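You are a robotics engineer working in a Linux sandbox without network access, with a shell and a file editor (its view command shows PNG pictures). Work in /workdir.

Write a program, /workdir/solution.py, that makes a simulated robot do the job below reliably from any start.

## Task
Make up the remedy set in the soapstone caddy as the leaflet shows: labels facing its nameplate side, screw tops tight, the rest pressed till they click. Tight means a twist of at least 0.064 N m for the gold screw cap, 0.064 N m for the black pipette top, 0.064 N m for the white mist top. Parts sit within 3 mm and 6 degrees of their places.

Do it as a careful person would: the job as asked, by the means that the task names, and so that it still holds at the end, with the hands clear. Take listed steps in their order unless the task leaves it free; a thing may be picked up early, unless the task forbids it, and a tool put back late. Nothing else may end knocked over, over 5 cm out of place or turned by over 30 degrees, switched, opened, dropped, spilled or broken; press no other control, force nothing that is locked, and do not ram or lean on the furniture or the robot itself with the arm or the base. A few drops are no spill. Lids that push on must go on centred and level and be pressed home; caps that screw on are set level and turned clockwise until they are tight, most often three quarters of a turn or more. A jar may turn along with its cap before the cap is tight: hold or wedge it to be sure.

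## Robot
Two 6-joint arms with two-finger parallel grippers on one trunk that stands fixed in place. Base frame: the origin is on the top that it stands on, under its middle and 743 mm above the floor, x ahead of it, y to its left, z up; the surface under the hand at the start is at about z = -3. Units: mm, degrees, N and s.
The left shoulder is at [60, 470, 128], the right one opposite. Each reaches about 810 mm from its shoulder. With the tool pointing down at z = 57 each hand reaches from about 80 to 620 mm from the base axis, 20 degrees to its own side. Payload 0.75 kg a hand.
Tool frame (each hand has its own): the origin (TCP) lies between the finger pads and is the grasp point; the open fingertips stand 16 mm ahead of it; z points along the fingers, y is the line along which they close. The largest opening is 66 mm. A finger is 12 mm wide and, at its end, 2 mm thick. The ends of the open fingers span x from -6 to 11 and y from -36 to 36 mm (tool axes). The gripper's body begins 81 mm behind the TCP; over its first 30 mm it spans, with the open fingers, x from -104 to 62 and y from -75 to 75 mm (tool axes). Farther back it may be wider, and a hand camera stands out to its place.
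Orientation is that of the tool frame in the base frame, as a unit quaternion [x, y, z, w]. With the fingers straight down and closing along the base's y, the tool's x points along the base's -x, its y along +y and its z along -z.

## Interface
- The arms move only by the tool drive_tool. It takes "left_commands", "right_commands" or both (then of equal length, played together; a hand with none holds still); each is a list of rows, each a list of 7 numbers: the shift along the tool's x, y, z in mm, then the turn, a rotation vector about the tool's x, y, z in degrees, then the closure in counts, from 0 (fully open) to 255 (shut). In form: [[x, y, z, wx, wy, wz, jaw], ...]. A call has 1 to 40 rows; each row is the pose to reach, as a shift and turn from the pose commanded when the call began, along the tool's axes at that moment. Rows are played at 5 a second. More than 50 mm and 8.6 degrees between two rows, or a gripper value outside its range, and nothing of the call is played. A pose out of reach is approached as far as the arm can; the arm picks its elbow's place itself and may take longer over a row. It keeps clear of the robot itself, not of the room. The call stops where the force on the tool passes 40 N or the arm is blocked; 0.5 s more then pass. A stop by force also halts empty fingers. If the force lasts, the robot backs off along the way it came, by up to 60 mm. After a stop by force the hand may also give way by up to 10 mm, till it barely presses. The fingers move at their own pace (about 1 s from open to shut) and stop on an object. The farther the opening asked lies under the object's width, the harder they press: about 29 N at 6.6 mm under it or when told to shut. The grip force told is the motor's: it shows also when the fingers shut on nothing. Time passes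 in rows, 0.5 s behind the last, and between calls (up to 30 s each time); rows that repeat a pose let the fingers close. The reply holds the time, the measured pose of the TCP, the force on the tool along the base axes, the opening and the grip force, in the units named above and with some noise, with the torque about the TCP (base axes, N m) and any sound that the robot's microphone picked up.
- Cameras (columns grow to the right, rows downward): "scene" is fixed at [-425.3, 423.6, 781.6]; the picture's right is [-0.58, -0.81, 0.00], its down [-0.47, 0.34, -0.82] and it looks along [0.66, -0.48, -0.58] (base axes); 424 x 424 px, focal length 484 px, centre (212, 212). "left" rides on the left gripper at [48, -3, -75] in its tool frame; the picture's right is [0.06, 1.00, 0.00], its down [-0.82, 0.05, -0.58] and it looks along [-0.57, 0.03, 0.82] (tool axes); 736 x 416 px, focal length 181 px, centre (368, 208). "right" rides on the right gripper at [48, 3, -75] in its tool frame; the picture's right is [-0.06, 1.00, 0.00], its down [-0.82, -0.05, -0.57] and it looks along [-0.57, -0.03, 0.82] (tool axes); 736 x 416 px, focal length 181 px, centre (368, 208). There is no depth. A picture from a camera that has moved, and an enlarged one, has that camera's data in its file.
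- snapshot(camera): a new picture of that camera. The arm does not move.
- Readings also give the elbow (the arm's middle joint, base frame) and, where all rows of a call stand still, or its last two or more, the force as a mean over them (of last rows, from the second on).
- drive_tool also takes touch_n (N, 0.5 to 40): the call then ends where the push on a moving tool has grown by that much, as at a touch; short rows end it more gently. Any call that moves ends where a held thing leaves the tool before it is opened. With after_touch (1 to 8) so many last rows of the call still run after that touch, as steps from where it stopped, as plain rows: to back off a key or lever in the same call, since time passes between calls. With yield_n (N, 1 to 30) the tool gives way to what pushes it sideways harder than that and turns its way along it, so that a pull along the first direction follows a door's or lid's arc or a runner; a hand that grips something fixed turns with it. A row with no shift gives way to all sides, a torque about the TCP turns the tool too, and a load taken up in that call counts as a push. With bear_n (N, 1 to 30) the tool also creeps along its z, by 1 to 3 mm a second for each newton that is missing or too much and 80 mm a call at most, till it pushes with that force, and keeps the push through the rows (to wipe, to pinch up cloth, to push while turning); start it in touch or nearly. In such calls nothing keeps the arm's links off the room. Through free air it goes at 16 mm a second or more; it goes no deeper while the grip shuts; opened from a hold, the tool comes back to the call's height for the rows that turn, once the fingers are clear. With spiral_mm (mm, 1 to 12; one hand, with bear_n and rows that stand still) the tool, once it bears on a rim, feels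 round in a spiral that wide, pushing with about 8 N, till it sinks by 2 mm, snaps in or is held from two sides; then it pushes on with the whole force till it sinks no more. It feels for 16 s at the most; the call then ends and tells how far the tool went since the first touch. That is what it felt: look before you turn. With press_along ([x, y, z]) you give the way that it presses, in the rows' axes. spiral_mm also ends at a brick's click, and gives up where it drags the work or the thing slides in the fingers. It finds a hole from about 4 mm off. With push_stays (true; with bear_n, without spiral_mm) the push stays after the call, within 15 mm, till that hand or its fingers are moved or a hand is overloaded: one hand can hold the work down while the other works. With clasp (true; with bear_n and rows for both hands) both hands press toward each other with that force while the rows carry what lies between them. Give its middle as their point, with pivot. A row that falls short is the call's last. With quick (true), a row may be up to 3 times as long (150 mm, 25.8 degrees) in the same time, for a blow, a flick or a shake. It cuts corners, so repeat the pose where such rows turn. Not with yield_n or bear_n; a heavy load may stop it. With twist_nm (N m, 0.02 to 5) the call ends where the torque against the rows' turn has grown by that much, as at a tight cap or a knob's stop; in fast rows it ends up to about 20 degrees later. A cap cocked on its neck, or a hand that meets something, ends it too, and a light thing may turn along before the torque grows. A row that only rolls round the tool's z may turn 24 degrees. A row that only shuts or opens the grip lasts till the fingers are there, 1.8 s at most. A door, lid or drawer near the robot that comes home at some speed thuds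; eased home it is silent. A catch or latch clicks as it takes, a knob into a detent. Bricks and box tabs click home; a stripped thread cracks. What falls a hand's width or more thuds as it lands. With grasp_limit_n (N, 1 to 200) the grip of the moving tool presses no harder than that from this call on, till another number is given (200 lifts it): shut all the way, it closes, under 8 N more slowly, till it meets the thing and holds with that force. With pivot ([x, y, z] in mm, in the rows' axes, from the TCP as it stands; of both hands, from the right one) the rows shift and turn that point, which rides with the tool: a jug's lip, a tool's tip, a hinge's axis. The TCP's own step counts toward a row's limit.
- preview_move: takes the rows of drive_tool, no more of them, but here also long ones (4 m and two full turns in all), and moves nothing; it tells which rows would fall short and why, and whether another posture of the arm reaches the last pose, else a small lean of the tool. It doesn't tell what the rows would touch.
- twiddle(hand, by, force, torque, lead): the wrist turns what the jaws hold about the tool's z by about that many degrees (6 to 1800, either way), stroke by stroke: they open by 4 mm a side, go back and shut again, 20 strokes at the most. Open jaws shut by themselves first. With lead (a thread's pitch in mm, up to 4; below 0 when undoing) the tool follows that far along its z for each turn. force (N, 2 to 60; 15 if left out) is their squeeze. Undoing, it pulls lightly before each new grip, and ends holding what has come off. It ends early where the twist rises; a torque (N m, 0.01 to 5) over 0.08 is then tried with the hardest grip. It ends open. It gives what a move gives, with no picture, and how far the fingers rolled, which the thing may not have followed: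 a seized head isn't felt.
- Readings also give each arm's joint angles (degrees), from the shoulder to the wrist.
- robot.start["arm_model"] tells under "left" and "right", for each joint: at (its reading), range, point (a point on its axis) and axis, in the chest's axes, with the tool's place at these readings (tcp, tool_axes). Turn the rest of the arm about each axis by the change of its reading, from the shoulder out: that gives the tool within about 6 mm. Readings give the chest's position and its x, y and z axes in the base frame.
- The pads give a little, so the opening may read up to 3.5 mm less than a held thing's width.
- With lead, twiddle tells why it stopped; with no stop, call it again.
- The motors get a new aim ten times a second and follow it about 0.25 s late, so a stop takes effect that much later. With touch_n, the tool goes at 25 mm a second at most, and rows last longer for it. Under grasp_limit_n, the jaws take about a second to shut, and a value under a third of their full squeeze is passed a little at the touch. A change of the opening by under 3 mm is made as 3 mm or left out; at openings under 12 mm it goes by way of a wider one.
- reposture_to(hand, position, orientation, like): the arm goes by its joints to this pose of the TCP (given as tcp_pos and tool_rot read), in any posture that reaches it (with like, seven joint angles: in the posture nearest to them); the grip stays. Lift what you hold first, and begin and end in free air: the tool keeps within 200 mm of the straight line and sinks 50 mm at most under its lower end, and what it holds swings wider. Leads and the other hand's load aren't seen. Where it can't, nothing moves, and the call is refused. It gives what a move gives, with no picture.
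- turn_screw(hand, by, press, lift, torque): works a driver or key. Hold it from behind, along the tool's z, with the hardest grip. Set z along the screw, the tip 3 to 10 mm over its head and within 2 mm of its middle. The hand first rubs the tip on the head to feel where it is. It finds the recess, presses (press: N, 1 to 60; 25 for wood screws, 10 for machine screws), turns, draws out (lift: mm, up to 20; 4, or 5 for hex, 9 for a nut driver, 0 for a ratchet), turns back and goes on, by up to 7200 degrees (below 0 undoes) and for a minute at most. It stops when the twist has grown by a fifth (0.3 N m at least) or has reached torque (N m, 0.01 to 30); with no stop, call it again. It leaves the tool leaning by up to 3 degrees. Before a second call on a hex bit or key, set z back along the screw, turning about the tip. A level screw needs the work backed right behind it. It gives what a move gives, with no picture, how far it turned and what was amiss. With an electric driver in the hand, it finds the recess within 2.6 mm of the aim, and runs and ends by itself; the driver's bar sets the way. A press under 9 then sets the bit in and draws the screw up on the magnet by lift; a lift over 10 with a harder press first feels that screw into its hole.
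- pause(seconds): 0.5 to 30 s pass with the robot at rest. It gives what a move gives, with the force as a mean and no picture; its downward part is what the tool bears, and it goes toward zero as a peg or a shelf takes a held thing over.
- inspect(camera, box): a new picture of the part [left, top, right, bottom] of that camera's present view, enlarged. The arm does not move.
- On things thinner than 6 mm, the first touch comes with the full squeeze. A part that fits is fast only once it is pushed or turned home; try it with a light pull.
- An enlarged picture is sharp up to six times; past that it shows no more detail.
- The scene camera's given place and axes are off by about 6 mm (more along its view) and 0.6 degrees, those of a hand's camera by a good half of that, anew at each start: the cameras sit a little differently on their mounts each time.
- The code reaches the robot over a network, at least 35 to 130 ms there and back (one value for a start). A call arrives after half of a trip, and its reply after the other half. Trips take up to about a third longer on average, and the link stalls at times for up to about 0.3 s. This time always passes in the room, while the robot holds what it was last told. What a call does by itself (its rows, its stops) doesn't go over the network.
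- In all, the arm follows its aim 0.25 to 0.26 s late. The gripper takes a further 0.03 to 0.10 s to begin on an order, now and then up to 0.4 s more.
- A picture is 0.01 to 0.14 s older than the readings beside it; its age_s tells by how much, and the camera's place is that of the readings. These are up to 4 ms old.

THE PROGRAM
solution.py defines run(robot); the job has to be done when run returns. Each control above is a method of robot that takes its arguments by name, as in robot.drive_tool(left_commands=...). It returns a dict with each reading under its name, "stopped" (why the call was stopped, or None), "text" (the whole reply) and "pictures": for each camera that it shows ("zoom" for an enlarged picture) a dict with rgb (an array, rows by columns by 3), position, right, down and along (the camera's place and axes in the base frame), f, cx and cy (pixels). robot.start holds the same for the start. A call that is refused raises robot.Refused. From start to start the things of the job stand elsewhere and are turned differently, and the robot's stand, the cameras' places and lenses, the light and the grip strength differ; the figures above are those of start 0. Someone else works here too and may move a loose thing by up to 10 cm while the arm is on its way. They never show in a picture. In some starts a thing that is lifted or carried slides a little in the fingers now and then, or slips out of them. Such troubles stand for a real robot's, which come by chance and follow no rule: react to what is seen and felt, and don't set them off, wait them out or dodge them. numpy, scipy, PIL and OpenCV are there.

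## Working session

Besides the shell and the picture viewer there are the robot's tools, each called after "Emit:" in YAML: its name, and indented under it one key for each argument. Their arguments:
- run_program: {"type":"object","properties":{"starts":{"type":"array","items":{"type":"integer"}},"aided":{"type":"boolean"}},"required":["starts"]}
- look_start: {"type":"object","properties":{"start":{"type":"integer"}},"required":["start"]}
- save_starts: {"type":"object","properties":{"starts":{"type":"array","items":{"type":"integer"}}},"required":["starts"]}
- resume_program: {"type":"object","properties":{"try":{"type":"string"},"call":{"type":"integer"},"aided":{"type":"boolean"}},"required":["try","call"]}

Start 0 reads:
time_s: 0.0
left_tcp_pos: [396.2, 470.6, 262.1]
left_tool_rot: [0.0, 1.0, -0.001, -0.006]
left_contact_force: [0.0, 0.1, -1.0]
left_ft_torque: [0.03, 0.04, 0.0]
left_width: 66.0
left_grip_force: 0.0
left_joint angles: [-0.2, -3.7, 0.0, 87.8, 0.1, 96.5, -0.2]
left_elbow: [100.0, 470.0, 431.1]
right_tcp_pos: [389.0, -438.8, 266.6]
right_tool_rot: [-0.001, 1.0, -0.002, -0.004]
right_contact_force: [0.3, 0.2, -0.3]
right_ft_torque: [0.01, 0.04, -0.02]
right_width: 66.0
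right_grip_force: 0.0
right_joint angles: [5.5, -4.7, 0.0, 88.1, -0.1, 97.2, 5.3]
right_elbow: [93.9, -467.1, 432.1]
chest position: [0.2, 0.0, 128.0]
chest axes: [[1.0, -0.0002, 0.0], [0.0002, 1.0, 0.0], [0.0, 0.0, 1.0]]
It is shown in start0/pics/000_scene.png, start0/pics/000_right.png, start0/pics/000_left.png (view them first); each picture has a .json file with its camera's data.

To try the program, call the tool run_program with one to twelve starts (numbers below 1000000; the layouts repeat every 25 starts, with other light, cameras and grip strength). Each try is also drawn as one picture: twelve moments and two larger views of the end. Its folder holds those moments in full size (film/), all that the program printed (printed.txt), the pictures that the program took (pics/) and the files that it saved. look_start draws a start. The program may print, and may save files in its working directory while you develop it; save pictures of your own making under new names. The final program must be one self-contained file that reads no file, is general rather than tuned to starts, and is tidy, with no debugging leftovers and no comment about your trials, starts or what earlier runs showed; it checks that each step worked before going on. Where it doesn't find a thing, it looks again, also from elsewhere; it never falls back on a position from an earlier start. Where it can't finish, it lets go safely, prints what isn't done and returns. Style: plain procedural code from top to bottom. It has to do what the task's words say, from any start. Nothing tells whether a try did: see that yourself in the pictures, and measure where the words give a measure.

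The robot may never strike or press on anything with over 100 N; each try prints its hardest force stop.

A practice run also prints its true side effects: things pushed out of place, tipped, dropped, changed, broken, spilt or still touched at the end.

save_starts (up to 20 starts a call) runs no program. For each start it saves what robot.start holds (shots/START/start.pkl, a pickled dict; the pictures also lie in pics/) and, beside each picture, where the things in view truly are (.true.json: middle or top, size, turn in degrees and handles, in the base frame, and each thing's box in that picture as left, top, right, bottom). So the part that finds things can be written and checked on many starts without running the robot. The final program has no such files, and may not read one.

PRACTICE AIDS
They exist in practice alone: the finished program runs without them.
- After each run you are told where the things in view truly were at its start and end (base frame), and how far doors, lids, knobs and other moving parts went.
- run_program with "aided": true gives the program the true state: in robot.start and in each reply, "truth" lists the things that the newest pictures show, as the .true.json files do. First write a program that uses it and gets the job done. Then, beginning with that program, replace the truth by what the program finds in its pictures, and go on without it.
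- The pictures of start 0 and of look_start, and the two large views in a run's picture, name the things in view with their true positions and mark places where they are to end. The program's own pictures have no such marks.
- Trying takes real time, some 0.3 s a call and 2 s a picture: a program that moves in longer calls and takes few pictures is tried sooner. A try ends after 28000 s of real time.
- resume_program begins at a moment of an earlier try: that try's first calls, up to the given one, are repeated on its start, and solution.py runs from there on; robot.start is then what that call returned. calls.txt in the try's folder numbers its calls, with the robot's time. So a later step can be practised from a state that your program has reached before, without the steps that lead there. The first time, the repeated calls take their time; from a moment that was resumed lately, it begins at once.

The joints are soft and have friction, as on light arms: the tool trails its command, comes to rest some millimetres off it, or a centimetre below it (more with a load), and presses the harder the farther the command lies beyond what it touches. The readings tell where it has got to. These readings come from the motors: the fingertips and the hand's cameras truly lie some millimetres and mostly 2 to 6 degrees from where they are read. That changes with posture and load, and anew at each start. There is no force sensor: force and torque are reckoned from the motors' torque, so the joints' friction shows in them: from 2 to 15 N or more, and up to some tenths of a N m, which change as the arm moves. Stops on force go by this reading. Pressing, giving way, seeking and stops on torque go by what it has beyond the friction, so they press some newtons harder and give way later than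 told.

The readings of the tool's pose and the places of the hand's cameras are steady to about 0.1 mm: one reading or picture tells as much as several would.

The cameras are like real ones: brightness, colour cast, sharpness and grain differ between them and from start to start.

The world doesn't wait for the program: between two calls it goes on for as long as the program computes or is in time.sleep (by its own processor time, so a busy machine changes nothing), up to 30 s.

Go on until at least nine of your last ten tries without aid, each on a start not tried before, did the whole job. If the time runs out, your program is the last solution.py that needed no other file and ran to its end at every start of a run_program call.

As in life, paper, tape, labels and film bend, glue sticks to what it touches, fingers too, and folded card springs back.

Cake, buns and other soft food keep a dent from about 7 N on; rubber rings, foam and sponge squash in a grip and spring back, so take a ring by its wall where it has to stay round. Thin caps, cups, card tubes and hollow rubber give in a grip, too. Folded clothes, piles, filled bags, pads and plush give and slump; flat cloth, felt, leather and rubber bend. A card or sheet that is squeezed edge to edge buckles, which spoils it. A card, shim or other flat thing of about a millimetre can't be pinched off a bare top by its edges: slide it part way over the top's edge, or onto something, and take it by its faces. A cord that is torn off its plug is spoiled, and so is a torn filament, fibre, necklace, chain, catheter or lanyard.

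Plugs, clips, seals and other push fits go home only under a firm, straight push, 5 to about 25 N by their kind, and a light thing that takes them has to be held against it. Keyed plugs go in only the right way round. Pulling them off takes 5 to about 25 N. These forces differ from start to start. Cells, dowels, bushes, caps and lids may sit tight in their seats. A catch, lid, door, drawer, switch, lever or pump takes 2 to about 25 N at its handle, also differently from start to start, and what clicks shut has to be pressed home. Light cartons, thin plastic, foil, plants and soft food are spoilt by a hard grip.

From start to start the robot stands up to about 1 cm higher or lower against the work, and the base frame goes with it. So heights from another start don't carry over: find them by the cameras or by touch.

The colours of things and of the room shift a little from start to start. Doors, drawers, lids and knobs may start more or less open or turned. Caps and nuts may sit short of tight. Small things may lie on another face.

```bash
cd /workdir; ls -laR . | head -50; cat start0/pics/*.json; nproc; free -g; python3 -c "import cv2, scipy, numpy; print(cv2.__version__, scipy.__version__, numpy.__version__)"
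```

```text
.:
total 16
drwxr-xr-x  4 agent agent 4096 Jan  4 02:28 .
drwxr-xr-x 22 root  root  4096 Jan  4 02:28 ..
drwxr-xr-x  2 agent agent 4096 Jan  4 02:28 pics
drwxr-xr-x  3 agent agent 4096 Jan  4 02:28 start0

./pics:
total 8
drwxr-xr-x 2 agent agent 4096 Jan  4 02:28 .
drwxr-xr-x 4 agent agent 4096 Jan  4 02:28 ..

./start0:
total 12
drwxr-xr-x 3 agent agent 4096 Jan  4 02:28 .
drwxr-xr-x 4 agent agent 4096 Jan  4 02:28 ..
drwxr-xr-x 2 agent agent 4096 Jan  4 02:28 pics

./start0/pics:
total 1240
drwxr-xr-x 2 agent agent   4096 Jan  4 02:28 .
drwxr-xr-x 3 agent agent   4096 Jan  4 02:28 ..
-rw-r--r-- 1 agent agent    195 Jan  1  1970 000_left.json
-rw-r--r-- 1 agent agent 477604 Jan  1  1970 000_left.png
-rw-r--r-- 1 agent agent    198 Jan  1  1970 000_right.json
-rw-r--r-- 1 agent agent 434481 Jan  1  1970 000_right.png
-rw-r--r-- 1 agent agent    196 Jan  1  1970 000_scene.json
-rw-r--r-- 1 agent agent 329874 Jan  1  1970 000_scene.png
{"position": [348.5, 466.3, 337.8], "right": [-0.0601, 0.9981, -0.0016], "down": [0.8224, 0.0503, 0.5667], "along": [0.5658, 0.0327, -0.8239], "f": 180.7, "cx": 368.0, "cy": 208.0, "age_s": 0.04}{"position": [341.5, -436.1, 341.3], "right": [0.0575, 0.9983, -0.0043], "down": [0.8212, -0.0449, 0.5689], "along": [0.5678, -0.0362, -0.8224], "f": 180.7, "cx": 368.0, "cy": 208.0, "age_s": 0.027}{"position": [-425.3, 423.6, 781.6], "right": [-0.5824, -0.8129, 0.0], "down": [-0.4703, 0.3369, -0.8157], "along": [0.663, -0.4751, -0.5785], "f": 483.5, "cx": 212.0, "cy": 212.0, "age_s": 0.042}2
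               total        used        free      shared  buff/cache   available
Mem:               3           0           3           0           0           3
Swap:              0           0           0
4.12.0 1.16.1 2.3.5
```

View /workdir/start0/pics/000_scene.png

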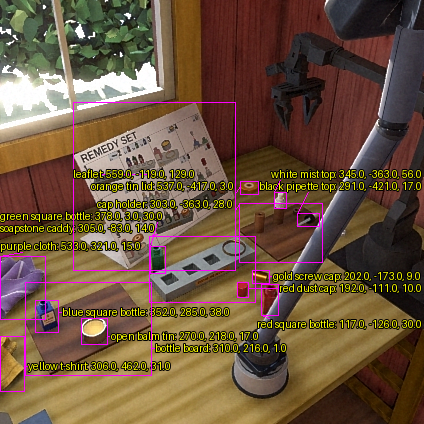

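View /workdir/start0/pics/000_right.png

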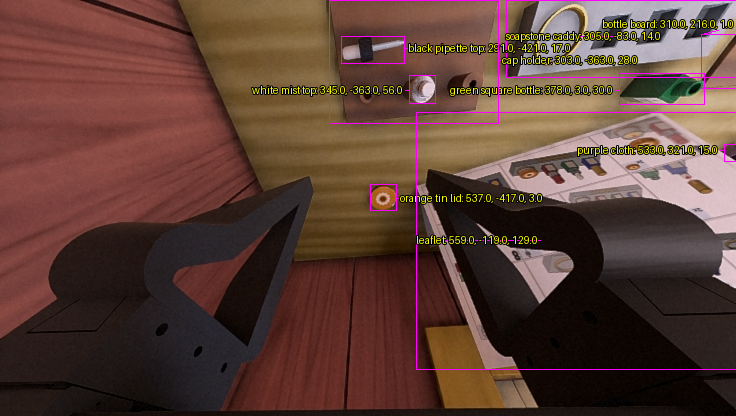

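View /workdir/start0/pics/000_left.png

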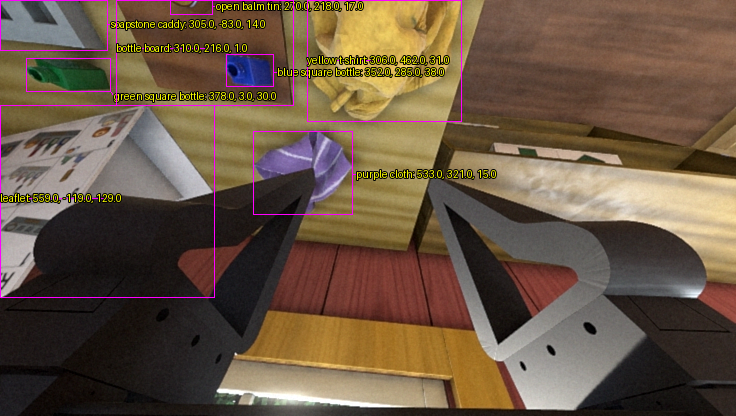

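Emit:
save_starts:
  starts: [0,1,2,3,4,5,6,7,8,9,10,11]

```text
shots/0: start.pkl, pics/000_scene.true.json, pics/000_right.true.json, pics/000_left.true.json
shots/1: start.pkl, pics/000_scene.true.json, pics/000_right.true.json, pics/000_left.true.json
shots/2: start.pkl, pics/000_scene.true.json, pics/000_right.true.json, pics/000_left.true.json
shots/3: start.pkl, pics/000_scene.true.json, pics/000_right.true.json, pics/000_left.true.json
shots/4: start.pkl, pics/000_scene.true.json, pics/000_right.true.json, pics/000_left.true.json
shots/5: start.pkl, pics/000_scene.true.json, pics/000_right.true.json, pics/000_left.true.json
shots/6: start.pkl, pics/000_scene.true.json, pics/000_right.true.json, pics/000_left.true.json
shots/7: start.pkl, pics/000_scene.true.json, pics/000_right.true.json, pics/000_left.true.json
shots/8: start.pkl, pics/000_scene.true.json, pics/000_right.true.json, pics/000_left.true.json
shots/9: start.pkl, pics/000_scene.true.json, pics/000_right.true.json, pics/000_left.true.json
shots/10: start.pkl, pics/000_scene.true.json, pics/000_right.true.json, pics/000_left.true.json
shots/11: start.pkl, pics/000_scene.true.json, pics/000_right.true.json, pics/000_left.true.json
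```

```bash
cd /workdir; ls -R shots/0; cat shots/0/pics/000_scene.true.json; python3 -c "
import pickle
s=pickle.load(open('shots/0/start.pkl','rb'))
for k,v in s.items():
    if k!='pictures': print(k,':',v)
for k,v in s['pictures'].items():
    print(k,{a:(b if a!='rgb' else b.shape) for a,b in v.items()})
"
```

```text
shots/0:
pics
start.pkl

shots/0/pics:
000_left.json
000_left.png
000_left.true.json
000_right.json
000_right.png
000_right.true.json
000_scene.json
000_scene.png
000_scene.true.json
{"time_s": 0.0, "things": [{"name": "soapstone caddy", "centre": [305.0, -83.0, 14.0], "size": [260.0, 76.0, 34.0], "yaw": -90.0, "tilt": 0, "foot_top_z": [-3.0, 31.0], "box": [149, 236, 255, 302]}, {"name": "blue square bottle", "centre": [352.0, 285.0, 38.0], "size": [30.0, 30.0, 67.0], "yaw": -92.0, "tilt": 0, "foot_top_z": [5.0, 72.0], "box": [35, 300, 58, 332]}, {"name": "green square bottle", "centre": [378.0, 3.0, 30.0], "size": [30.0, 30.0, 67.0], "yaw": 69.0, "tilt": 0, "foot_top_z": [-3.0, 64.0], "box": [150, 246, 165, 273]}, {"name": "red square bottle", "centre": [117.0, -126.0, 30.0], "size": [30.0, 30.0, 67.0], "yaw": -32.0, "tilt": 0, "foot_top_z": [-3.0, 64.0], "box": [261, 284, 278, 315]}, {"name": "open balm tin", "centre": [270.0, 218.0, 17.0], "size": [50.0, 50.0, 24.0], "yaw": -92.0, "tilt": 0, "foot_top_z": [5.0, 29.0], "box": [81, 318, 107, 344]}, {"name": "gold screw cap", "centre": [202.0, -173.0, 9.0], "size": [24.0, 24.0, 34.0], "yaw": 33.0, "tilt": 90, "foot_top_z": [-3.0, 21.0], "box": [252, 270, 269, 283]}, {"name": "black pipette top", "centre": [291.0, -421.0, 17.0], "size": [26.0, 26.0, 87.0], "yaw": -84.0, "tilt": 90, "foot_top_z": [5.0, 30.0], "box": [297, 213, 319, 226]}, {"name": "white mist top", "centre": [345.0, -363.0, 56.0], "size":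 [29.0, 29.0, 82.0], "yaw": -90.0, "tilt": 0, "foot_top_z": [15.0, 97.0], "box": [274, 192, 286, 208]}, {"name": "red dust cap", "centre": [192.0, -111.0, 10.0], "size": [25.0, 25.0, 26.0], "yaw": 55.0, "tilt": 0, "foot_top_z": [-3.0, 23.0], "box": [237, 282, 248, 297]}, {"name": "orange tin lid", "centre": [537.0, -417.0, 3.0], "size": [57.0, 57.0, 12.0], "yaw": 119.0, "tilt": 0, "foot_top_z": [-3.0, 9.0], "box": [240, 181, 258, 194]}, {"name": "yellow t-shirt", "centre": [306.0, 462.0, 31.0], "corners": [[214.0, 528.0, 0.0], [277.0, 368.0, -2.0], [394.0, 398.0, 23.0], [336.0, 556.0, -1.0]], "top_z": 118.0, "own_corners": [[245.0, 460.0, -2.0], [303.0, 465.0, -2.0], [339.0, 369.0, -2.0], [263.0, 533.0, -2.0]], "lies_open": 0.19, "neck": [389.0, 448.0, -2.0], "box": [0, 336, 24, 391]}, {"name": "cap holder", "centre": [303.0, -363.0, 28.0], "size": [220.0, 160.0, 62.0], "yaw": -90.0, "tilt": 0, "foot_top_z": [-3.0, 59.0], "box": [239, 203, 322, 262]}, {"name": "purple cloth", "centre": [533.0, 321.0, 15.0], "corners": [[431.0, 350.0, 5.0], [602.0, 238.0, -3.0], [613.0, 309.0, 4.0], [481.0, 428.0, 25.0]], "top_z": 51.0, "own_corners": [[562.0, 361.0, -1.0], [602.0, 238.0, -3.0], [521.0, 346.0, 37.0], [491.0, 421.0, -3.0]], "lies_open": 0.27, "box": [0, 256, 45, 319]}, {"name": "bottle board", "centre": [310.0, 216.0, 1.0], "size": [220.0, 160.0, 8.0], "yaw": -92.0, "tilt": 0, "foot_top_z": [-3.0, 5.0], "box": [25, 282, 151, 375]}, {"name": "leaflet", "centre": [559.0, -119.0, 129.0], "size": [420.0, 193.0, 265.0], "yaw": -76.0, "tilt": 0, "foot_top_z": [-3.0, 262.0], "box": [73, 102, 235, 270]}]}stopped : None
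text : time_s: 0.0
left_tcp_pos: [396.2, 470.6, 262.1]
left_tool_rot: [0.0, 1.0, -0.001, -0.006]
left_contact_force: [0.0, 0.1, -1.0]
left_ft_torque: [0.03, 0.04, 0.0]
left_width: 66.0
left_grip_force: 0.0
left_joint angles: [-0.2, -3.7, 0.0, 87.8, 0.1, 96.5, -0.2]
left_elbow: [100.0, 470.0, 431.1]
right_tcp_pos: [389.0, -438.8, 266.6]
right_tool_rot: [-0.001, 1.0, -0.002, -0.004]
right_contact_force: [0.3, 0.2, -0.3]
right_ft_torque: [0.01, 0.04, -0.02]
right_width: 66.0
right_grip_force: 0.0
right_joint angles: [5.5, -4.7, 0.0, 88.1, -0.1, 97.2, 5.3]
right_elbow: [93.9, -467.1, 432.1]
chest position: [0.2, 0.0, 128.0]
chest axes: [[1.0, -0.0002, 0.0], [0.0002, 1.0, 0.0], [0.0, 0.0, 1.0]]
time_s : 0.0
left_tcp_pos : [396.2, 470.6, 262.1]
left_tool_rot : [0.0, 1.0, -0.001, -0.006]
left_contact_force : [0.0, 0.1, -1.0]
left_ft_torque : [0.03, 0.04, 0.0]
left_width : 66.0
left_grip_force : 0.0
left_joint angles : [-0.2, -3.7, 0.0, 87.8, 0.1, 96.5, -0.2]
left_elbow : [100.0, 470.0, 431.1]
right_tcp_pos : [389.0, -438.8, 266.6]
right_tool_rot : [-0.001, 1.0, -0.002, -0.004]
right_contact_force : [0.3, 0.2, -0.3]
right_ft_torque : [0.01, 0.04, -0.02]
right_width : 66.0
right_grip_force : 0.0
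right_joint angles : [5.5, -4.7, 0.0, 88.1, -0.1, 97.2, 5.3]
right_elbow : [93.9, -467.1, 432.1]
chest position : [0.2, 0.0, 128.0]
chest axes : [[1.0, -0.0002, 0.0], [0.0002, 1.0, 0.0], [0.0, 0.0, 1.0]]
arm_model : {'left': {'at': [-0.15, -3.68, 0.0, 87.85, 0.07, 96.54, -0.21], 'range': [[-175.0, 175.0], [-104.0, 70.0], [0.0, 0.0], [2.0, 178.0], [-175.0, 175.0], [-105.0, 126.0], [-175.0, 175.0]], 'point': [[60.0, 470.0, -48.0], [60.0, 470.0, 0.0], [60.0, 470.0, 0.0], [100.2, 470.1, 303.2], [299.2, 470.6, 323.5], [398.6, 470.9, 333.7], [397.3, 470.8, 229.0]], 'axis': [[0.0, 0.0, -1.0], [-0.0026, 1.0, 0.0], [0.0, 0.0, 0.0], [-0.0026, 1.0, 0.0], [-0.9948, -0.0026, -0.1015], [-0.0025, 1.0, -0.0012], [0.0124, 0.0013, 0.9999]], 'slides': [False, False, False, False, False, False, False], 'tcp': [396.2, 470.6, 134.0], 'tool_axes': [[-0.9999, 0.0005, 0.0116], [0.0004, 1.0, -0.0013], [-0.0116, -0.0013, -0.9999]]}, 'right': {'at': [5.46, -4.74, 0.0, 88.13, -0.11, 97.2, 5.3], 'range': [[-175.0, 175.0], [-104.0, 70.0], [0.0, 0.0], [2.0, 178.0], [-175.0, 175.0], [-105.0, 126.0], [-175.0, 175.0]], 'point': [[60.0, -470.0, -48.0], [60.0, -470.0, 0.0], [60.0, -470.0, 0.0], [94.4, -466.7, 303.9], [292.1, -447.8, 327.0], [391.0, -438.3, 338.5], [390.0, -438.6, 233.7]], 'axis': [[0.0, 0.0, 1.0], [-0.0952, 0.9955, 0.0], [0.0, 0.0, 0.0], [-0.0952, 0.9955, 0.0], [0.9888, 0.0946, 0.1152], [-0.095, 0.9955, -0.0019], [-0.0101, -0.0029, -0.9999]], 'slides': [False, False, False, False, False, False, False], 'tcp': [389.1, -438.9, 138.8], 'tool_axes': [[-1.0, -0.0018, 0.0093], [-0.0018, 1.0, -0.0028], [-0.0093, -0.0029, -1.0]]}}
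scene {'position': array([-425.3,  423.6,  781.6]), 'right': array([-0.5824, -0.8129,  0.    ]), 'down': array([-0.4703,  0.3369, -0.8157]), 'along': array([ 0.663 , -0.4751, -0.5785]), 'f': 483.5, 'cx': 212.0, 'cy': 212.0, 'age_s': 0.042, 'rgb': (424, 424, 3)}
right {'position': array([ 341.5, -436.1,  341.3]), 'right': array([ 0.0575,  0.9983, -0.0043]), 'down': array([ 0.8212, -0.0449,  0.5689]), 'along': array([ 0.5678, -0.0362, -0.8224]), 'f': 180.7, 'cx': 368.0, 'cy': 208.0, 'age_s': 0.027, 'rgb': (416, 736, 3)}
left {'position': array([348.5, 466.3, 337.8]), 'right': array([-0.0601,  0.9981, -0.0016]), 'down': array([0.8224, 0.0503, 0.5667]), 'along': array([ 0.5658,  0.0327, -0.8239]), 'f': 180.7, 'cx': 368.0, 'cy': 208.0, 'age_s': 0.04, 'rgb': (416, 736, 3)}
```

Emit:
save_starts:
  starts: [12,13,14,15,16,17,18,19,20,21,22,23,24]

```text
shots/12: start.pkl, pics/000_scene.true.json, pics/000_right.true.json, pics/000_left.true.json
shots/13: start.pkl, pics/000_scene.true.json, pics/000_right.true.json, pics/000_left.true.json
shots/14: start.pkl, pics/000_scene.true.json, pics/000_right.true.json, pics/000_left.true.json
shots/15: start.pkl, pics/000_scene.true.json, pics/000_right.true.json, pics/000_left.true.json
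shots/16: start.pkl, pics/000_scene.true.json, pics/000_right.true.json, pics/000_left.true.json
shots/17: start.pkl, pics/000_scene.true.json, pics/000_right.true.json, pics/000_left.true.json
shots/18: start.pkl, pics/000_scene.true.json, pics/000_right.true.json, pics/000_left.true.json
shots/19: start.pkl, pics/000_scene.true.json, pics/000_right.true.json, pics/000_left.true.json
shots/20: start.pkl, pics/000_scene.true.json, pics/000_right.true.json, pics/000_left.true.json
shots/21: start.pkl, pics/000_scene.true.json, pics/000_right.true.json, pics/000_left.true.json
shots/22: start.pkl, pics/000_scene.true.json, pics/000_right.true.json, pics/000_left.true.json
shots/23: start.pkl, pics/000_scene.true.json, pics/000_right.true.json, pics/000_left.true.json
shots/24: start.pkl, pics/000_scene.true.json, pics/000_right.true.json, pics/000_left.true.json
```

```bash
cd /workdir; mkdir -p dev v; cat > dev/mont.py <<'E'
import sys,cv2,numpy as np
def mont(ims,cols,out,scale=1):
    ims=[cv2.imread(i) if isinstance(i,str) else i for i in ims]
    if scale!=1: ims=[cv2.resize(i,None,fx=scale,fy=scale,interpolation=cv2.INTER_CUBIC if scale>1 else cv2.INTER_AREA) for i in ims]
    h=max(i.shape[0] for i in ims);w=max(i.shape[1] for i in ims)
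    rows=(len(ims)+cols-1)//cols
    M=np.zeros((rows*h,cols*w,3),np.uint8)
    for k,i in enumerate(ims):
        M[k//cols*h:k//cols*h+i.shape[0],k%cols*w:k%cols*w+i.shape[1]]=i
    cv2.imwrite(out,M)
if __name__=='__main__':
    mont(sys.argv[4:],int(sys.argv[2]),sys.argv[1],float(sys.argv[3]))
E
python3 dev/mont.py v/a.png 4 1 $(for i in $(seq 0 11); do echo shots/$i/pics/000_scene.png; done)
python3 dev/mont.py v/b.png 4 1 $(for i in $(seq 12 24); do echo shots/$i/pics/000_scene.png; done)
cat > dev/truth.py <<'E'
import json,glob
def truth(s):
    T={}
    for c in ('scene','left','right'):
        for t in json.load(open(f'/workdir/shots/{s}/pics/000_{c}.true.json'))['things']:
            T.setdefault(t['name'],dict(t,seen=''))['seen']+=c[0]
    return T
if __name__=='__main__':
    names={}
    for s in range(25):
        for n,t in truth(s).items(): names.setdefault(n,[]).append((s,t))
    for n,l in names.items():
        print(n,len(l))
E
python3 dev/truth.py
```

```text
soapstone caddy 25
blue square bottle 25
green square bottle 25
red square bottle 25
open balm tin 25
gold screw cap 25
black pipette top 25
white mist top 25
red dust cap 25
orange tin lid 25
yellow t-shirt 13
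cap holder 25
purple cloth 22
bottle board 25
leaflet 24
roller ball insert 23
```

View /workdir/v/a.png

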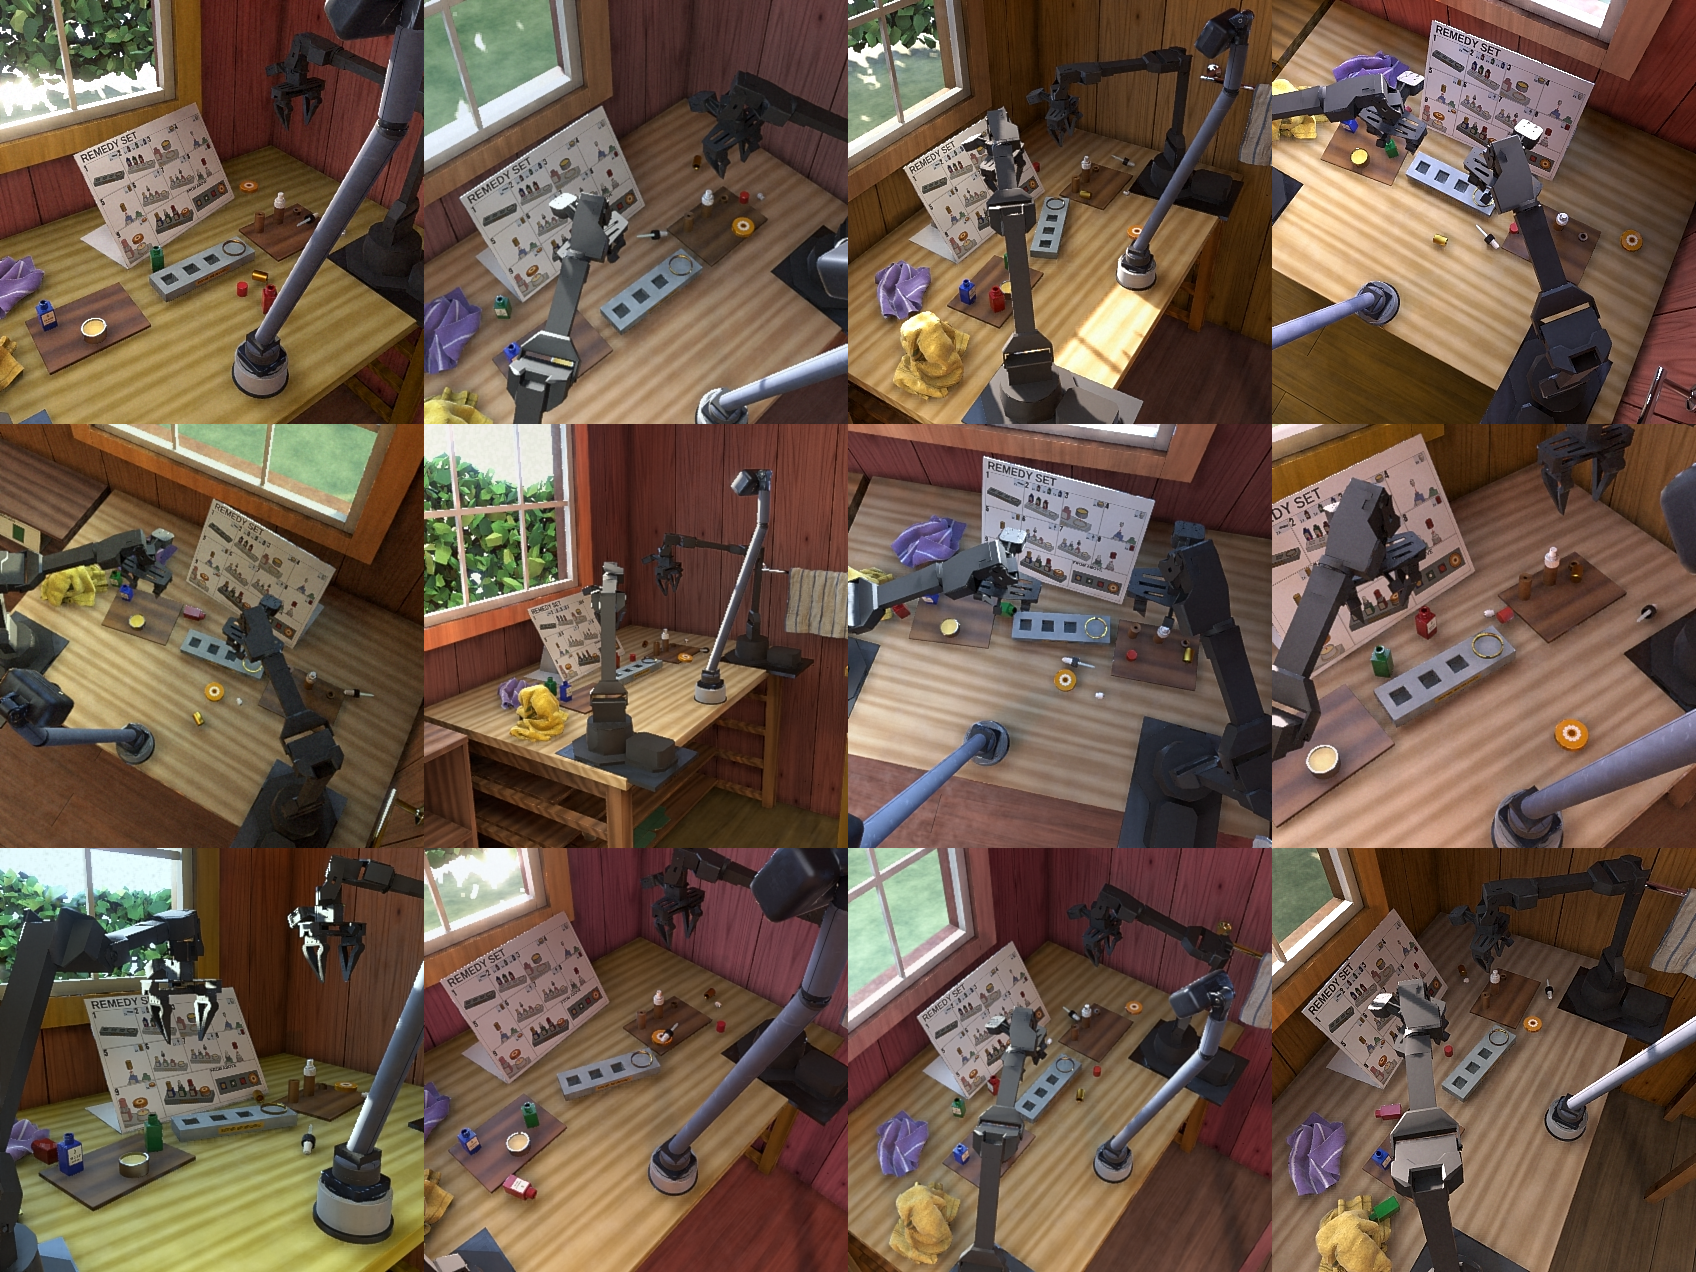

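View /workdir/v/b.png

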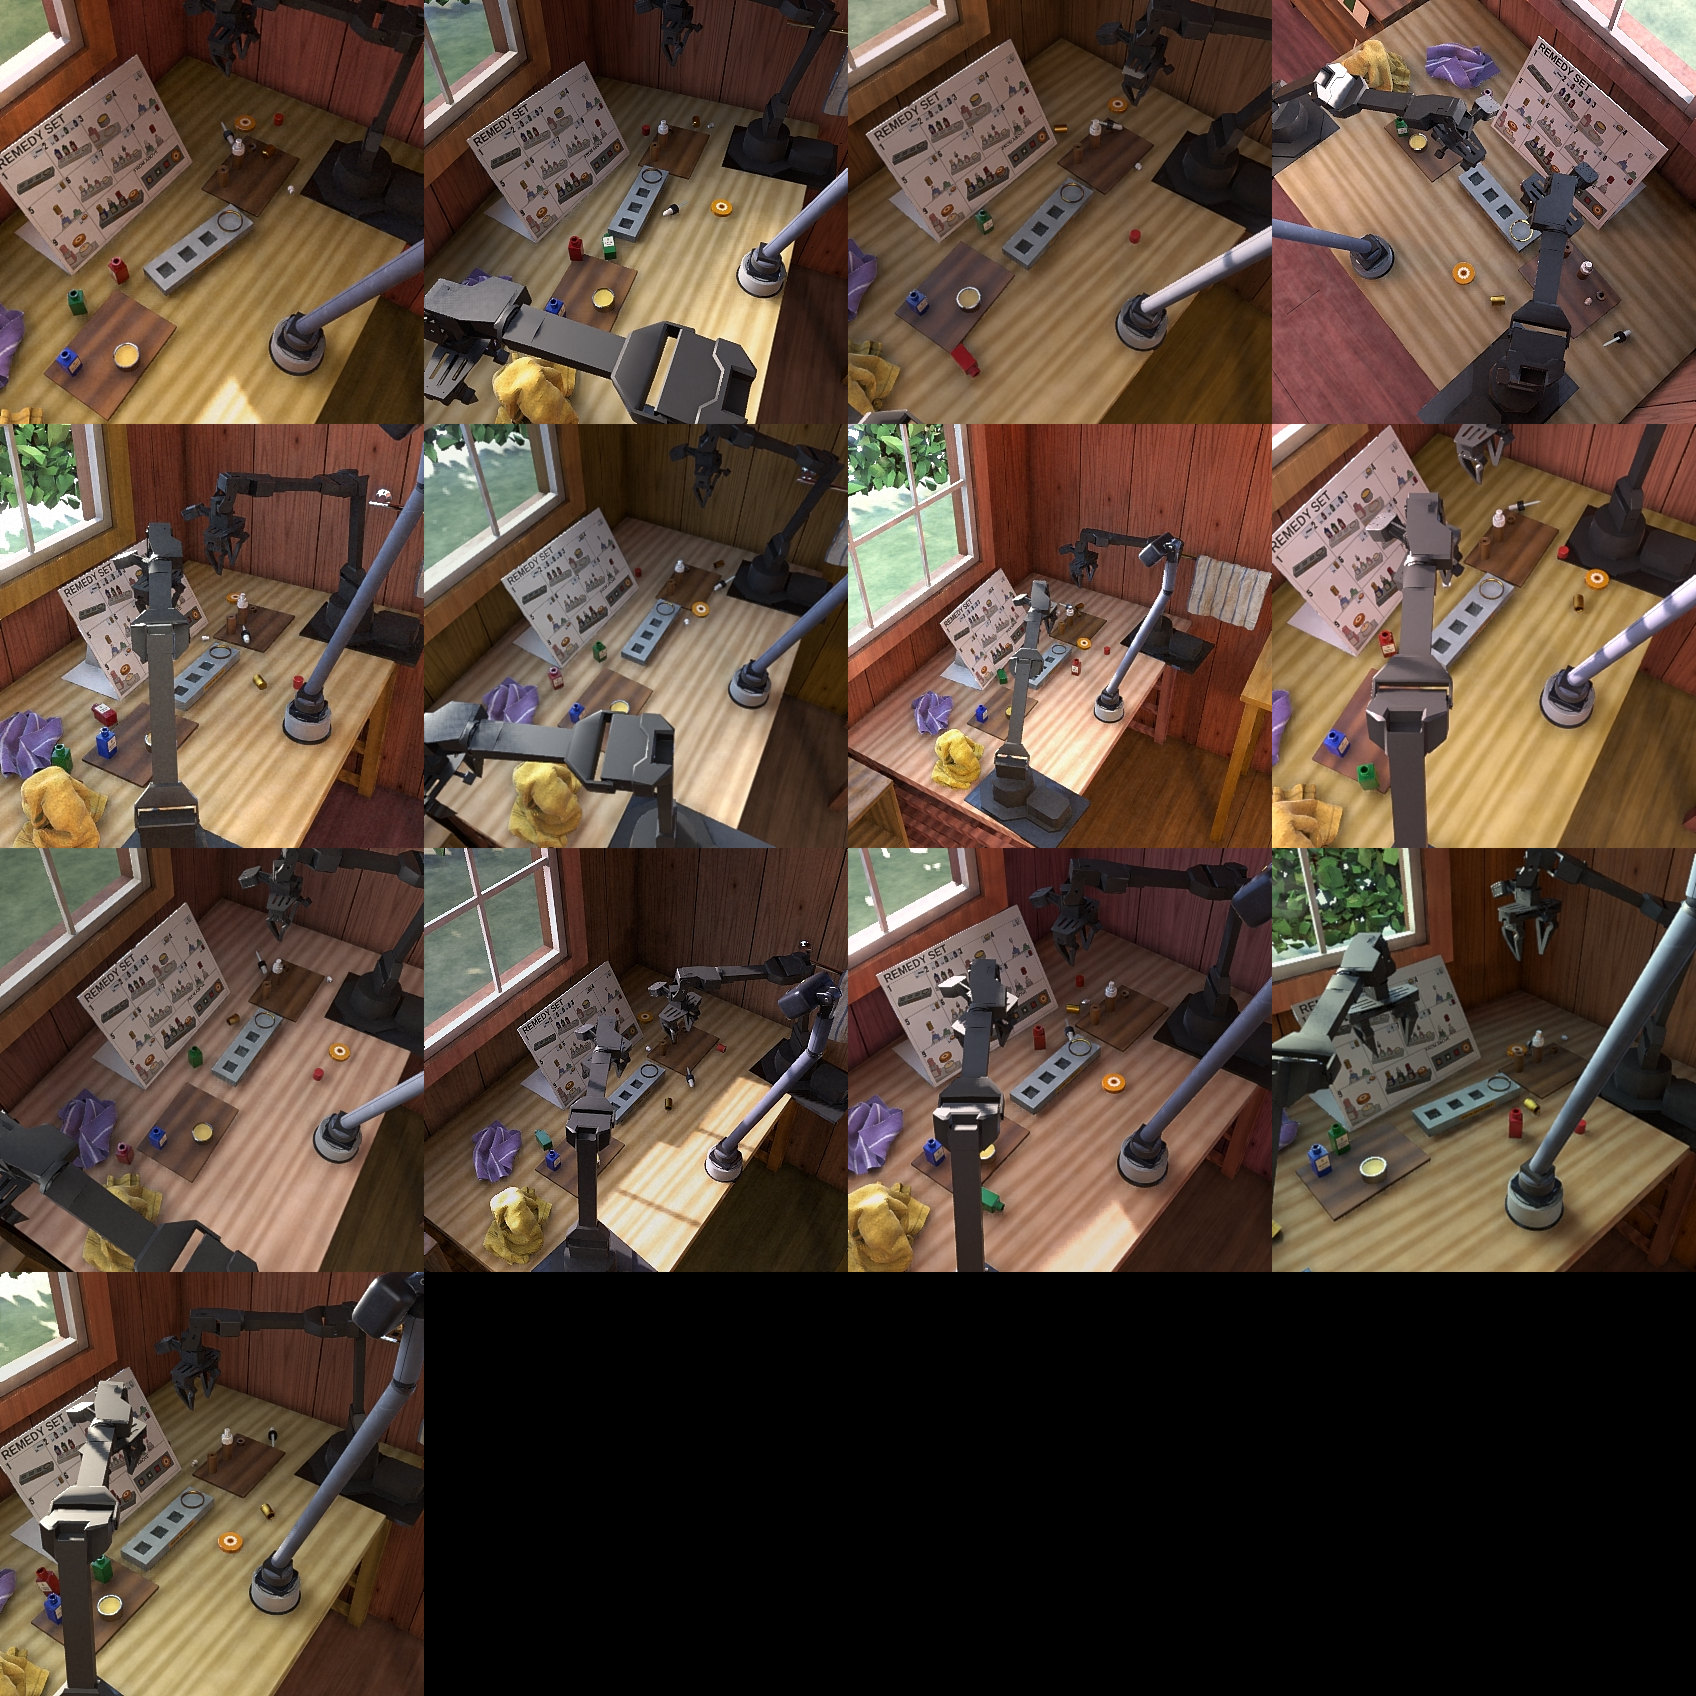

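```bash
cd /workdir; cat > dev/t2.py <<'E'
from truth import *
names={}
for s in range(25):
    for n,t in truth(s).items(): names.setdefault(n,[]).append((s,t))
for n,l in names.items():
    if 'size' not in l[0][1]: continue
    print(n,set(tuple(t['size']) for s,t in l))
    print('  '+' | '.join('%d: %d %d %d y%d t%d'%(s,*t['centre'],t['yaw'],t['tilt']) for s,t in l))
E
cd dev; python3 t2.py
```

```text
soapstone caddy {(260.0, 76.0, 34.0)}
  0: 305 -83 14 y-90 t0 | 1: 321 -105 14 y-92 t0 | 2: 299 -76 12 y-71 t0 | 3: 371 -3 16 y-88 t0 | 4: 366 -80 10 y-82 t0 | 5: 349 -56 15 y-94 t0 | 6: 337 -99 12 y-78 t0 | 7: 312 -54 12 y-89 t0 | 8: 362 -47 8 y-103 t0 | 9: 310 -79 15 y-110 t0 | 10: 301 -110 10 y-89 t0 | 11: 284 -56 13 y-98 t0 | 12: 286 -95 12 y-106 t0 | 13: 345 -132 15 y-92 t0 | 14: 308 -105 15 y-93 t0 | 15: 334 -113 14 y-94 t0 | 16: 304 -47 9 y-92 t0 | 17: 326 -92 9 y-93 t0 | 18: 323 -68 12 y-86 t0 | 19: 273 -87 10 y-98 t0 | 20: 313 -150 11 y-94 t0 | 21: 380 -25 17 y-84 t0 | 22: 302 -113 8 y-95 t0 | 23: 299 -100 14 y-97 t0 | 24: 300 -11 14 y-88 t0
blue square bottle {(30.0, 30.0, 67.0)}
  0: 352 285 38 y-92 t0 | 1: 395 239 38 y-92 t0 | 2: 350 281 36 y-91 t0 | 3: 375 343 40 y-82 t0 | 4: 390 295 34 y-79 t0 | 5: 382 287 39 y-92 t0 | 6: 328 271 37 y-82 t0 | 7: 347 283 36 y-84 t0 | 8: 341 303 32 y-73 t0 | 9: 347 294 40 y-83 t0 | 10: 348 229 35 y-90 t0 | 11: 354 316 38 y-93 t0 | 12: 351 263 37 y-91 t0 | 13: 403 255 40 y-92 t0 | 14: 415 232 40 y-90 t0 | 15: 378 237 38 y-92 t0 | 16: 339 289 34 y-90 t0 | 17: 373 275 33 y-95 t0 | 18: 340 292 36 y-85 t0 | 19: 350 290 35 y-87 t0 | 20: 369 214 35 y-92 t0 | 21: 355 332 42 y-83 t0 | 22: 379 241 32 y-92 t0 | 23: 340 252 39 y-89 t0 | 24: 320 318 39 y-88 t0
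green square bottle {(30.0, 30.0, 67.0)}
  0: 378 3 30 y69 t0 | 1: 515 189 30 y-135 t0 | 2: 312 127 36 y-105 t0 | 3: 368 197 40 y50 t0 | 4: 420 358 26 y-75 t0 | 5: 465 271 31 y88 t0 | 6: 345 56 27 y81 t51 | 7: 393 35 28 y46 t0 | 8: 345 148 32 y-14 t0 | 9: 316 155 40 y157 t0 | 10: 463 112 27 y-160 t0 | 11: 285 409 16 y154 t81 | 12: 424 157 29 y134 t0 | 13: 370 36 13 y-151 t90 | 14: 430 -11 32 y-105 t0 | 15: 289 233 38 y-30 t0 | 16: 392 368 26 y110 t0 | 17: 426 64 25 y-113 t0 | 18: 428 80 10 y53 t90 | 19: 262 317 35 y130 t0 | 20: 416 -35 27 y64 t0 | 21: 449 293 15 y168 t90 | 22: 215 259 6 y-175 t90 | 23: 369 195 39 y-89 t0 | 24: 320 188 39 y7 t0
red square bottle {(30.0, 30.0, 67.0)}
  0: 117 -126 30 y-32 t0 | 1: 318 239 38 y161 t0 | 2: 269 271 36 y57 t0 | 3: 478 241 14 y162 t90 | 4: 444 72 8 y-77 t90 | 5: 446 -70 31 y113 t0 | 6: 272 337 29 y-131 t0 | 7: 428 -80 28 y-72 t0 | 8: 433 325 6 y108 t90 | 9: 183 268 13 y114 t90 | 10: 431 -13 27 y169 t0 | 11: 422 200 11 y126 t90 | 12: 398 53 29 y163 t0 | 13: 432 88 40 y14 t0 | 14: 255 269 13 y167 t90 | 15: 528 145 30 y-127 t0 | 16: 425 195 7 y-105 t90 | 17: 487 200 25 y-121 t0 | 18: 212 -108 28 y-168 t0 | 19: 390 58 27 y-137 t0 | 20: 417 283 27 y105 t0 | 21: 376 170 42 y-136 t0 | 22: 400 -176 24 y42 t0 | 23: 158 -114 31 y45 t0 | 24: 388 281 33 y-157 t17
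open balm tin {(50.0, 50.0, 24.0)}
  0: 270 218 17 y-92 t0 | 1: 313 171 17 y-92 t0 | 2: 268 213 15 y-91 t0 | 3: 306 262 19 y-82 t0 | 4: 324 211 13 y-79 t0 | 5: 300 220 18 y-92 t0 | 6: 258 191 15 y-82 t0 | 7: 274 206 15 y-84 t0 | 8: 284 213 11 y-73 t0 | 9: 277 215 18 y-83 t0 | 10: 269 158 13 y-90 t0 | 11: 270 250 16 y-93 t0 | 12: 269 195 15 y-91 t0 | 13: 321 188 18 y-92 t0 | 14: 335 162 18 y-90 t0 | 15: 295 171 17 y-92 t0 | 16: 258 220 12 y-90 t0 | 17: 287 213 12 y-95 t0 | 18: 267 216 15 y-85 t0 | 19: 273 217 13 y-87 t0 | 20: 287 147 14 y-92 t0 | 21: 284 252 20 y-83 t0 | 22: 297 173 11 y-92 t0 | 23: 261 181 17 y-89 t0 | 24: 243 245 17 y-88 t0
gold screw cap {(24.0, 24.0, 34.0)}
  0: 202 -173 9 y33 t90 | 1: 545 -493 9 y-54 t90 | 2: 271 -262 15 y-161 t90 | 3: 218 -52 11 y99 t90 | 4: 153 -116 5 y57 t90 | 5: 514 -375 10 y-66 t90 | 6: 348 -442 16 y44 t90 | 7: 372 -417 15 y56 t90 | 8: 470 -194 3 y-115 t90 | 9: 358 -537 11 y-81 t90 | 10: 205 -144 6 y-65 t90 | 11: 516 -358 9 y137 t90 | 12: 292 -431 15 y138 t90 | 13: 290 -539 10 y109 t90 | 14: 457 -378 11 y-141 t90 | 15: 162 -296 9 y145 t90 | 16: 162 -92 5 y142 t90 | 17: 238 -507 4 y-126 t90 | 18: 442 -480 7 y-107 t90 | 19: 69 -248 6 y-66 t90 | 20: 395 -215 6 y-111 t90 | 21: 262 -64 12 y-50 t90 | 22: 400 -336 3 y-157 t90 | 23: 189 -204 9 y-6 t90 | 24: 142 -193 9 y-31 t90
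black pipette top {(26.0, 26.0, 87.0)}
  0: 291 -421 17 y-84 t90 | 1: 440 -217 13 y-158 t106 | 2: 244 -511 11 y-129 t106 | 3: 287 -156 11 y-108 t90 | 4: 460 -486 5 y-141 t86 | 5: 247 -420 14 y-44 t106 | 6: 256 -168 8 y1 t90 | 7: 209 -461 12 y-76 t107 | 8: 209 -115 7 y175 t106 | 9: 301 -295 31 y102 t90 | 10: 427 -418 6 y59 t86 | 11: 221 -418 9 y120 t90 | 12: 420 -442 8 y142 t90 | 13: 247 -144 11 y56 t90 | 14: 352 -446 31 y163 t95 | 15: 315 -559 13 y-60 t106 | 16: 292 -268 13 y128 t90 | 17: 188 -406 9 y55 t107 | 18: 487 -448 7 y74 t87 | 19: 315 -486 10 y-15 t106 | 20: 427 -469 11 y139 t107 | 21: 286 -198 13 y140 t90 | 22: 364 -260 3 y134 t90 | 23: 360 -406 14 y-97 t106 | 24: 293 -456 10 y34 t90
white mist top {(29.0, 29.0, 82.0)}
  0: 345 -363 56 y-90 t0 | 1: 398 -374 56 y-90 t0 | 2: 313 -352 54 y-94 t0 | 3: 408 -305 58 y-87 t0 | 4: 408 -345 52 y-87 t0 | 5: 397 -351 57 y-88 t0 | 6: 377 -358 54 y-86 t0 | 7: 396 -363 54 y-87 t0 | 8: 420 -315 50 y-75 t0 | 9: 394 -341 57 y-89 t0 | 10: 355 -401 52 y-90 t0 | 11: 375 -324 55 y-88 t0 | 12: 341 -357 54 y-91 t0 | 13: 360 -391 57 y-93 t0 | 14: 351 -380 57 y-97 t0 | 15: 369 -390 56 y-95 t0 | 16: 338 -341 51 y-90 t0 | 17: 338 -352 51 y-93 t0 | 18: 405 -349 54 y-86 t0 | 19: 326 -350 52 y-93 t0 | 20: 351 -415 53 y-92 t0 | 21: 435 -293 59 y-83 t0 | 22: 318 -396 50 y-95 t0 | 23: 315 -365 56 y-92 t0 | 24: 348 -311 56 y-88 t0
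red dust cap {(25.0, 25.0, 26.0)}
  0: 192 -111 10 y55 t0 | 1: 361 -484 18 y-96 t0 | 2: 497 -345 8 y61 t0 | 3: 340 -207 20 y-129 t0 | 4: 255 -509 6 y153 t0 | 5: 449 -188 11 y-18 t0 | 6: 309 -297 16 y-52 t0 | 7: 369 -226 7 y3 t90 | 8: 197 -276 4 y137 t0 | 9: 232 -440 11 y95 t0 | 10: 215 -251 6 y133 t0 | 11: 385 -45 9 y119 t0 | 12: 328 -559 8 y-65 t0 | 13: 431 -442 11 y-48 t0 | 14: 118 -184 11 y27 t0 | 15: 429 -117 10 y109 t0 | 16: 78 -137 5 y-77 t0 | 17: 487 -335 5 y172 t0 | 18: 179 -282 8 y-112 t0 | 19: 160 -375 6 y-110 t0 | 20: 108 -155 7 y139 t0 | 21: 290 -377 12 y99 t90 | 22: 452 -448 4 y-136 t0 | 23: 67 -229 10 y-1 t0 | 24: 507 -244 10 y-103 t0
orange tin lid {(57.0, 57.0, 12.0)}
  0: 537 -417 3 y119 t0 | 1: 300 -410 11 y-136 t0 | 2: 64 -172 1 y-31 t0 | 3: 469 -492 5 y-128 t0 | 4: 250 -113 -1 y149 t0 | 5: 269 -298 11 y-14 t15 | 6: 203 -146 1 y75 t0 | 7: 89 -164 1 y-171 t0 | 8: 402 -431 5 y-25 t0 | 9: 314 -277 12 y-89 t0 | 10: 268 -571 -1 y88 t0 | 11: 209 -259 2 y111 t0 | 12: 401 -504 1 y-174 t0 | 13: 132 -190 4 y-127 t0 | 14: 377 -552 4 y154 t0 | 15: 146 -186 3 y-117 t0 | 16: 425 -463 -2 y-9 t0 | 17: 221 -247 3 y-76 t11 | 18: 280 -266 7 y106 t13 | 19: 56 -339 -1 y-110 t0 | 20: 84 -258 0 y0 t0 | 21: 596 -323 6 y67 t0 | 22: 171 -167 -3 y32 t0 | 23: 389 -364 3 y-164 t0 | 24: 159 -61 3 y24 t0
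cap holder {(220.0, 160.0, 62.0)}
  0: 303 -363 28 y-90 t0 | 1: 356 -375 28 y-90 t0 | 2: 271 -349 26 y-94 t0 | 3: 366 -307 30 y-87 t0 | 4: 366 -347 24 y-87 t0 | 5: 355 -352 29 y-88 t0 | 6: 335 -361 26 y-86 t0 | 7: 354 -365 26 y-87 t0 | 8: 379 -326 22 y-75 t0 | 9: 352 -342 29 y-89 t0 | 10: 313 -402 24 y-90 t0 | 11: 333 -326 27 y-88 t0 | 12: 299 -356 26 y-91 t0 | 13: 318 -388 29 y-93 t0 | 14: 309 -375 29 y-97 t0 | 15: 327 -386 28 y-95 t0 | 16: 296 -341 23 y-90 t0 | 17: 297 -350 23 y-93 t0 | 18: 363 -351 26 y-86 t0 | 19: 284 -348 24 y-93 t0 | 20: 309 -414 25 y-92 t0 | 21: 394 -298 31 y-83 t0 | 22: 277 -392 22 y-95 t0 | 23: 273 -363 28 y-92 t0 | 24: 306 -313 28 y-88 t0
bottle board {(220.0, 160.0, 8.0)}
  0: 310 216 1 y-92 t0 | 1: 353 170 1 y-92 t0 | 2: 308 212 -1 y-91 t0 | 3: 346 268 3 y-82 t0 | 4: 364 218 -3 y-79 t0 | 5: 340 219 2 y-92 t0 | 6: 298 196 -1 y-82 t0 | 7: 314 210 -1 y-84 t0 | 8: 323 224 -5 y-73 t0 | 9: 317 220 2 y-83 t0 | 10: 309 158 -3 y-90 t0 | 11: 310 248 0 y-93 t0 | 12: 309 194 -1 y-91 t0 | 13: 361 187 2 y-92 t0 | 14: 375 162 2 y-90 t0 | 15: 335 169 1 y-92 t0 | 16: 298 219 -4 y-90 t0 | 17: 327 209 -4 y-95 t0 | 18: 307 219 -1 y-85 t0 | 19: 313 219 -3 y-87 t0 | 20: 327 146 -2 y-92 t0 | 21: 324 257 4 y-83 t0 | 22: 337 172 -5 y-92 t0 | 23: 301 181 1 y-89 t0 | 24: 283 247 1 y-88 t0
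leaflet {(420.0, 193.0, 265.0)}
  0: 559 -119 129 y-76 t0 | 1: 617 -63 129 y-87 t0 | 2: 529 -45 127 y-97 t0 | 3: 596 -16 131 y-86 t0 | 4: 614 -53 126 y-96 t0 | 5: 605 -29 130 y-85 t0 | 6: 558 -37 128 y-93 t0 | 7: 578 -31 127 y-81 t0 | 8: 569 -29 123 y-84 t0 | 9: 601 -55 131 y-78 t0 | 10: 568 -150 126 y-90 t0 | 11: 598 -54 129 y-85 t0 | 12: 563 -112 128 y-96 t0 | 13: 589 -146 131 y-104 t0 | 14: 562 -137 131 y-98 t0 | 15: 584 -124 129 y-90 t0 | 16: 523 -85 125 y-91 t0 | 18: 569 -17 127 y-81 t0 | 19: 536 -108 126 y-91 t0 | 20: 567 -111 126 y-94 t0 | 21: 607 -29 133 y-84 t0 | 22: 579 -140 123 y-101 t0 | 23: 519 -51 130 y-87 t0 | 24: 506 12 130 y-88 t0
roller ball insert {(15.0, 15.0, 23.0)}
  1: 340 -530 4 y-100 t90 | 3: 249 -352 6 y174 t90 | 4: 259 -193 1 y130 t90 | 5: 396 -525 5 y-114 t90 | 6: 187 -243 3 y98 t90 | 7: 395 -205 2 y-14 t90 | 8: 324 -416 6 y117 t90 | 9: 306 -518 6 y-13 t90 | 10: 411 -271 1 y24 t90 | 11: 483 -329 4 y-51 t90 | 12: 190 -360 3 y39 t90 | 13: 239 -542 6 y49 t90 | 14: 215 -383 6 y-123 t90 | 15: 329 -449 12 y89 t90 | 16: 388 -209 0 y-83 t90 | 17: 243 -178 0 y24 t90 | 18: 499 -392 2 y167 t90 | 19: 370 -158 1 y-62 t90 | 20: 207 -512 1 y-140 t90 | 21: 477 -209 8 y170 t90 | 22: 389 -384 -2 y-121 t90 | 23: 341 -518 5 y-67 t90 | 24: 403 -240 5 y-1 t90
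```

```bash
cd /workdir; cat > solution.py <<'E'
import numpy as np
def run(robot):
    r=robot.inspect(camera="scene",box=[130,28,220,118]); print(r['text']); print({k:(v if k!='rgb' else v.shape) for k,v in r['pictures']['zoom'].items()})
    r=robot.inspect(camera="scene",box=[215,40,310,135])
    r=robot.inspect(camera="scene",box=[200,95,295,190])
    r=robot.inspect(camera="scene",box=[160,160,270,270])
    r=robot.inspect(camera="scene",box=[255,180,355,280])
    print(r.keys()); print(r['truth'])
E
```

```text
(no output)
```

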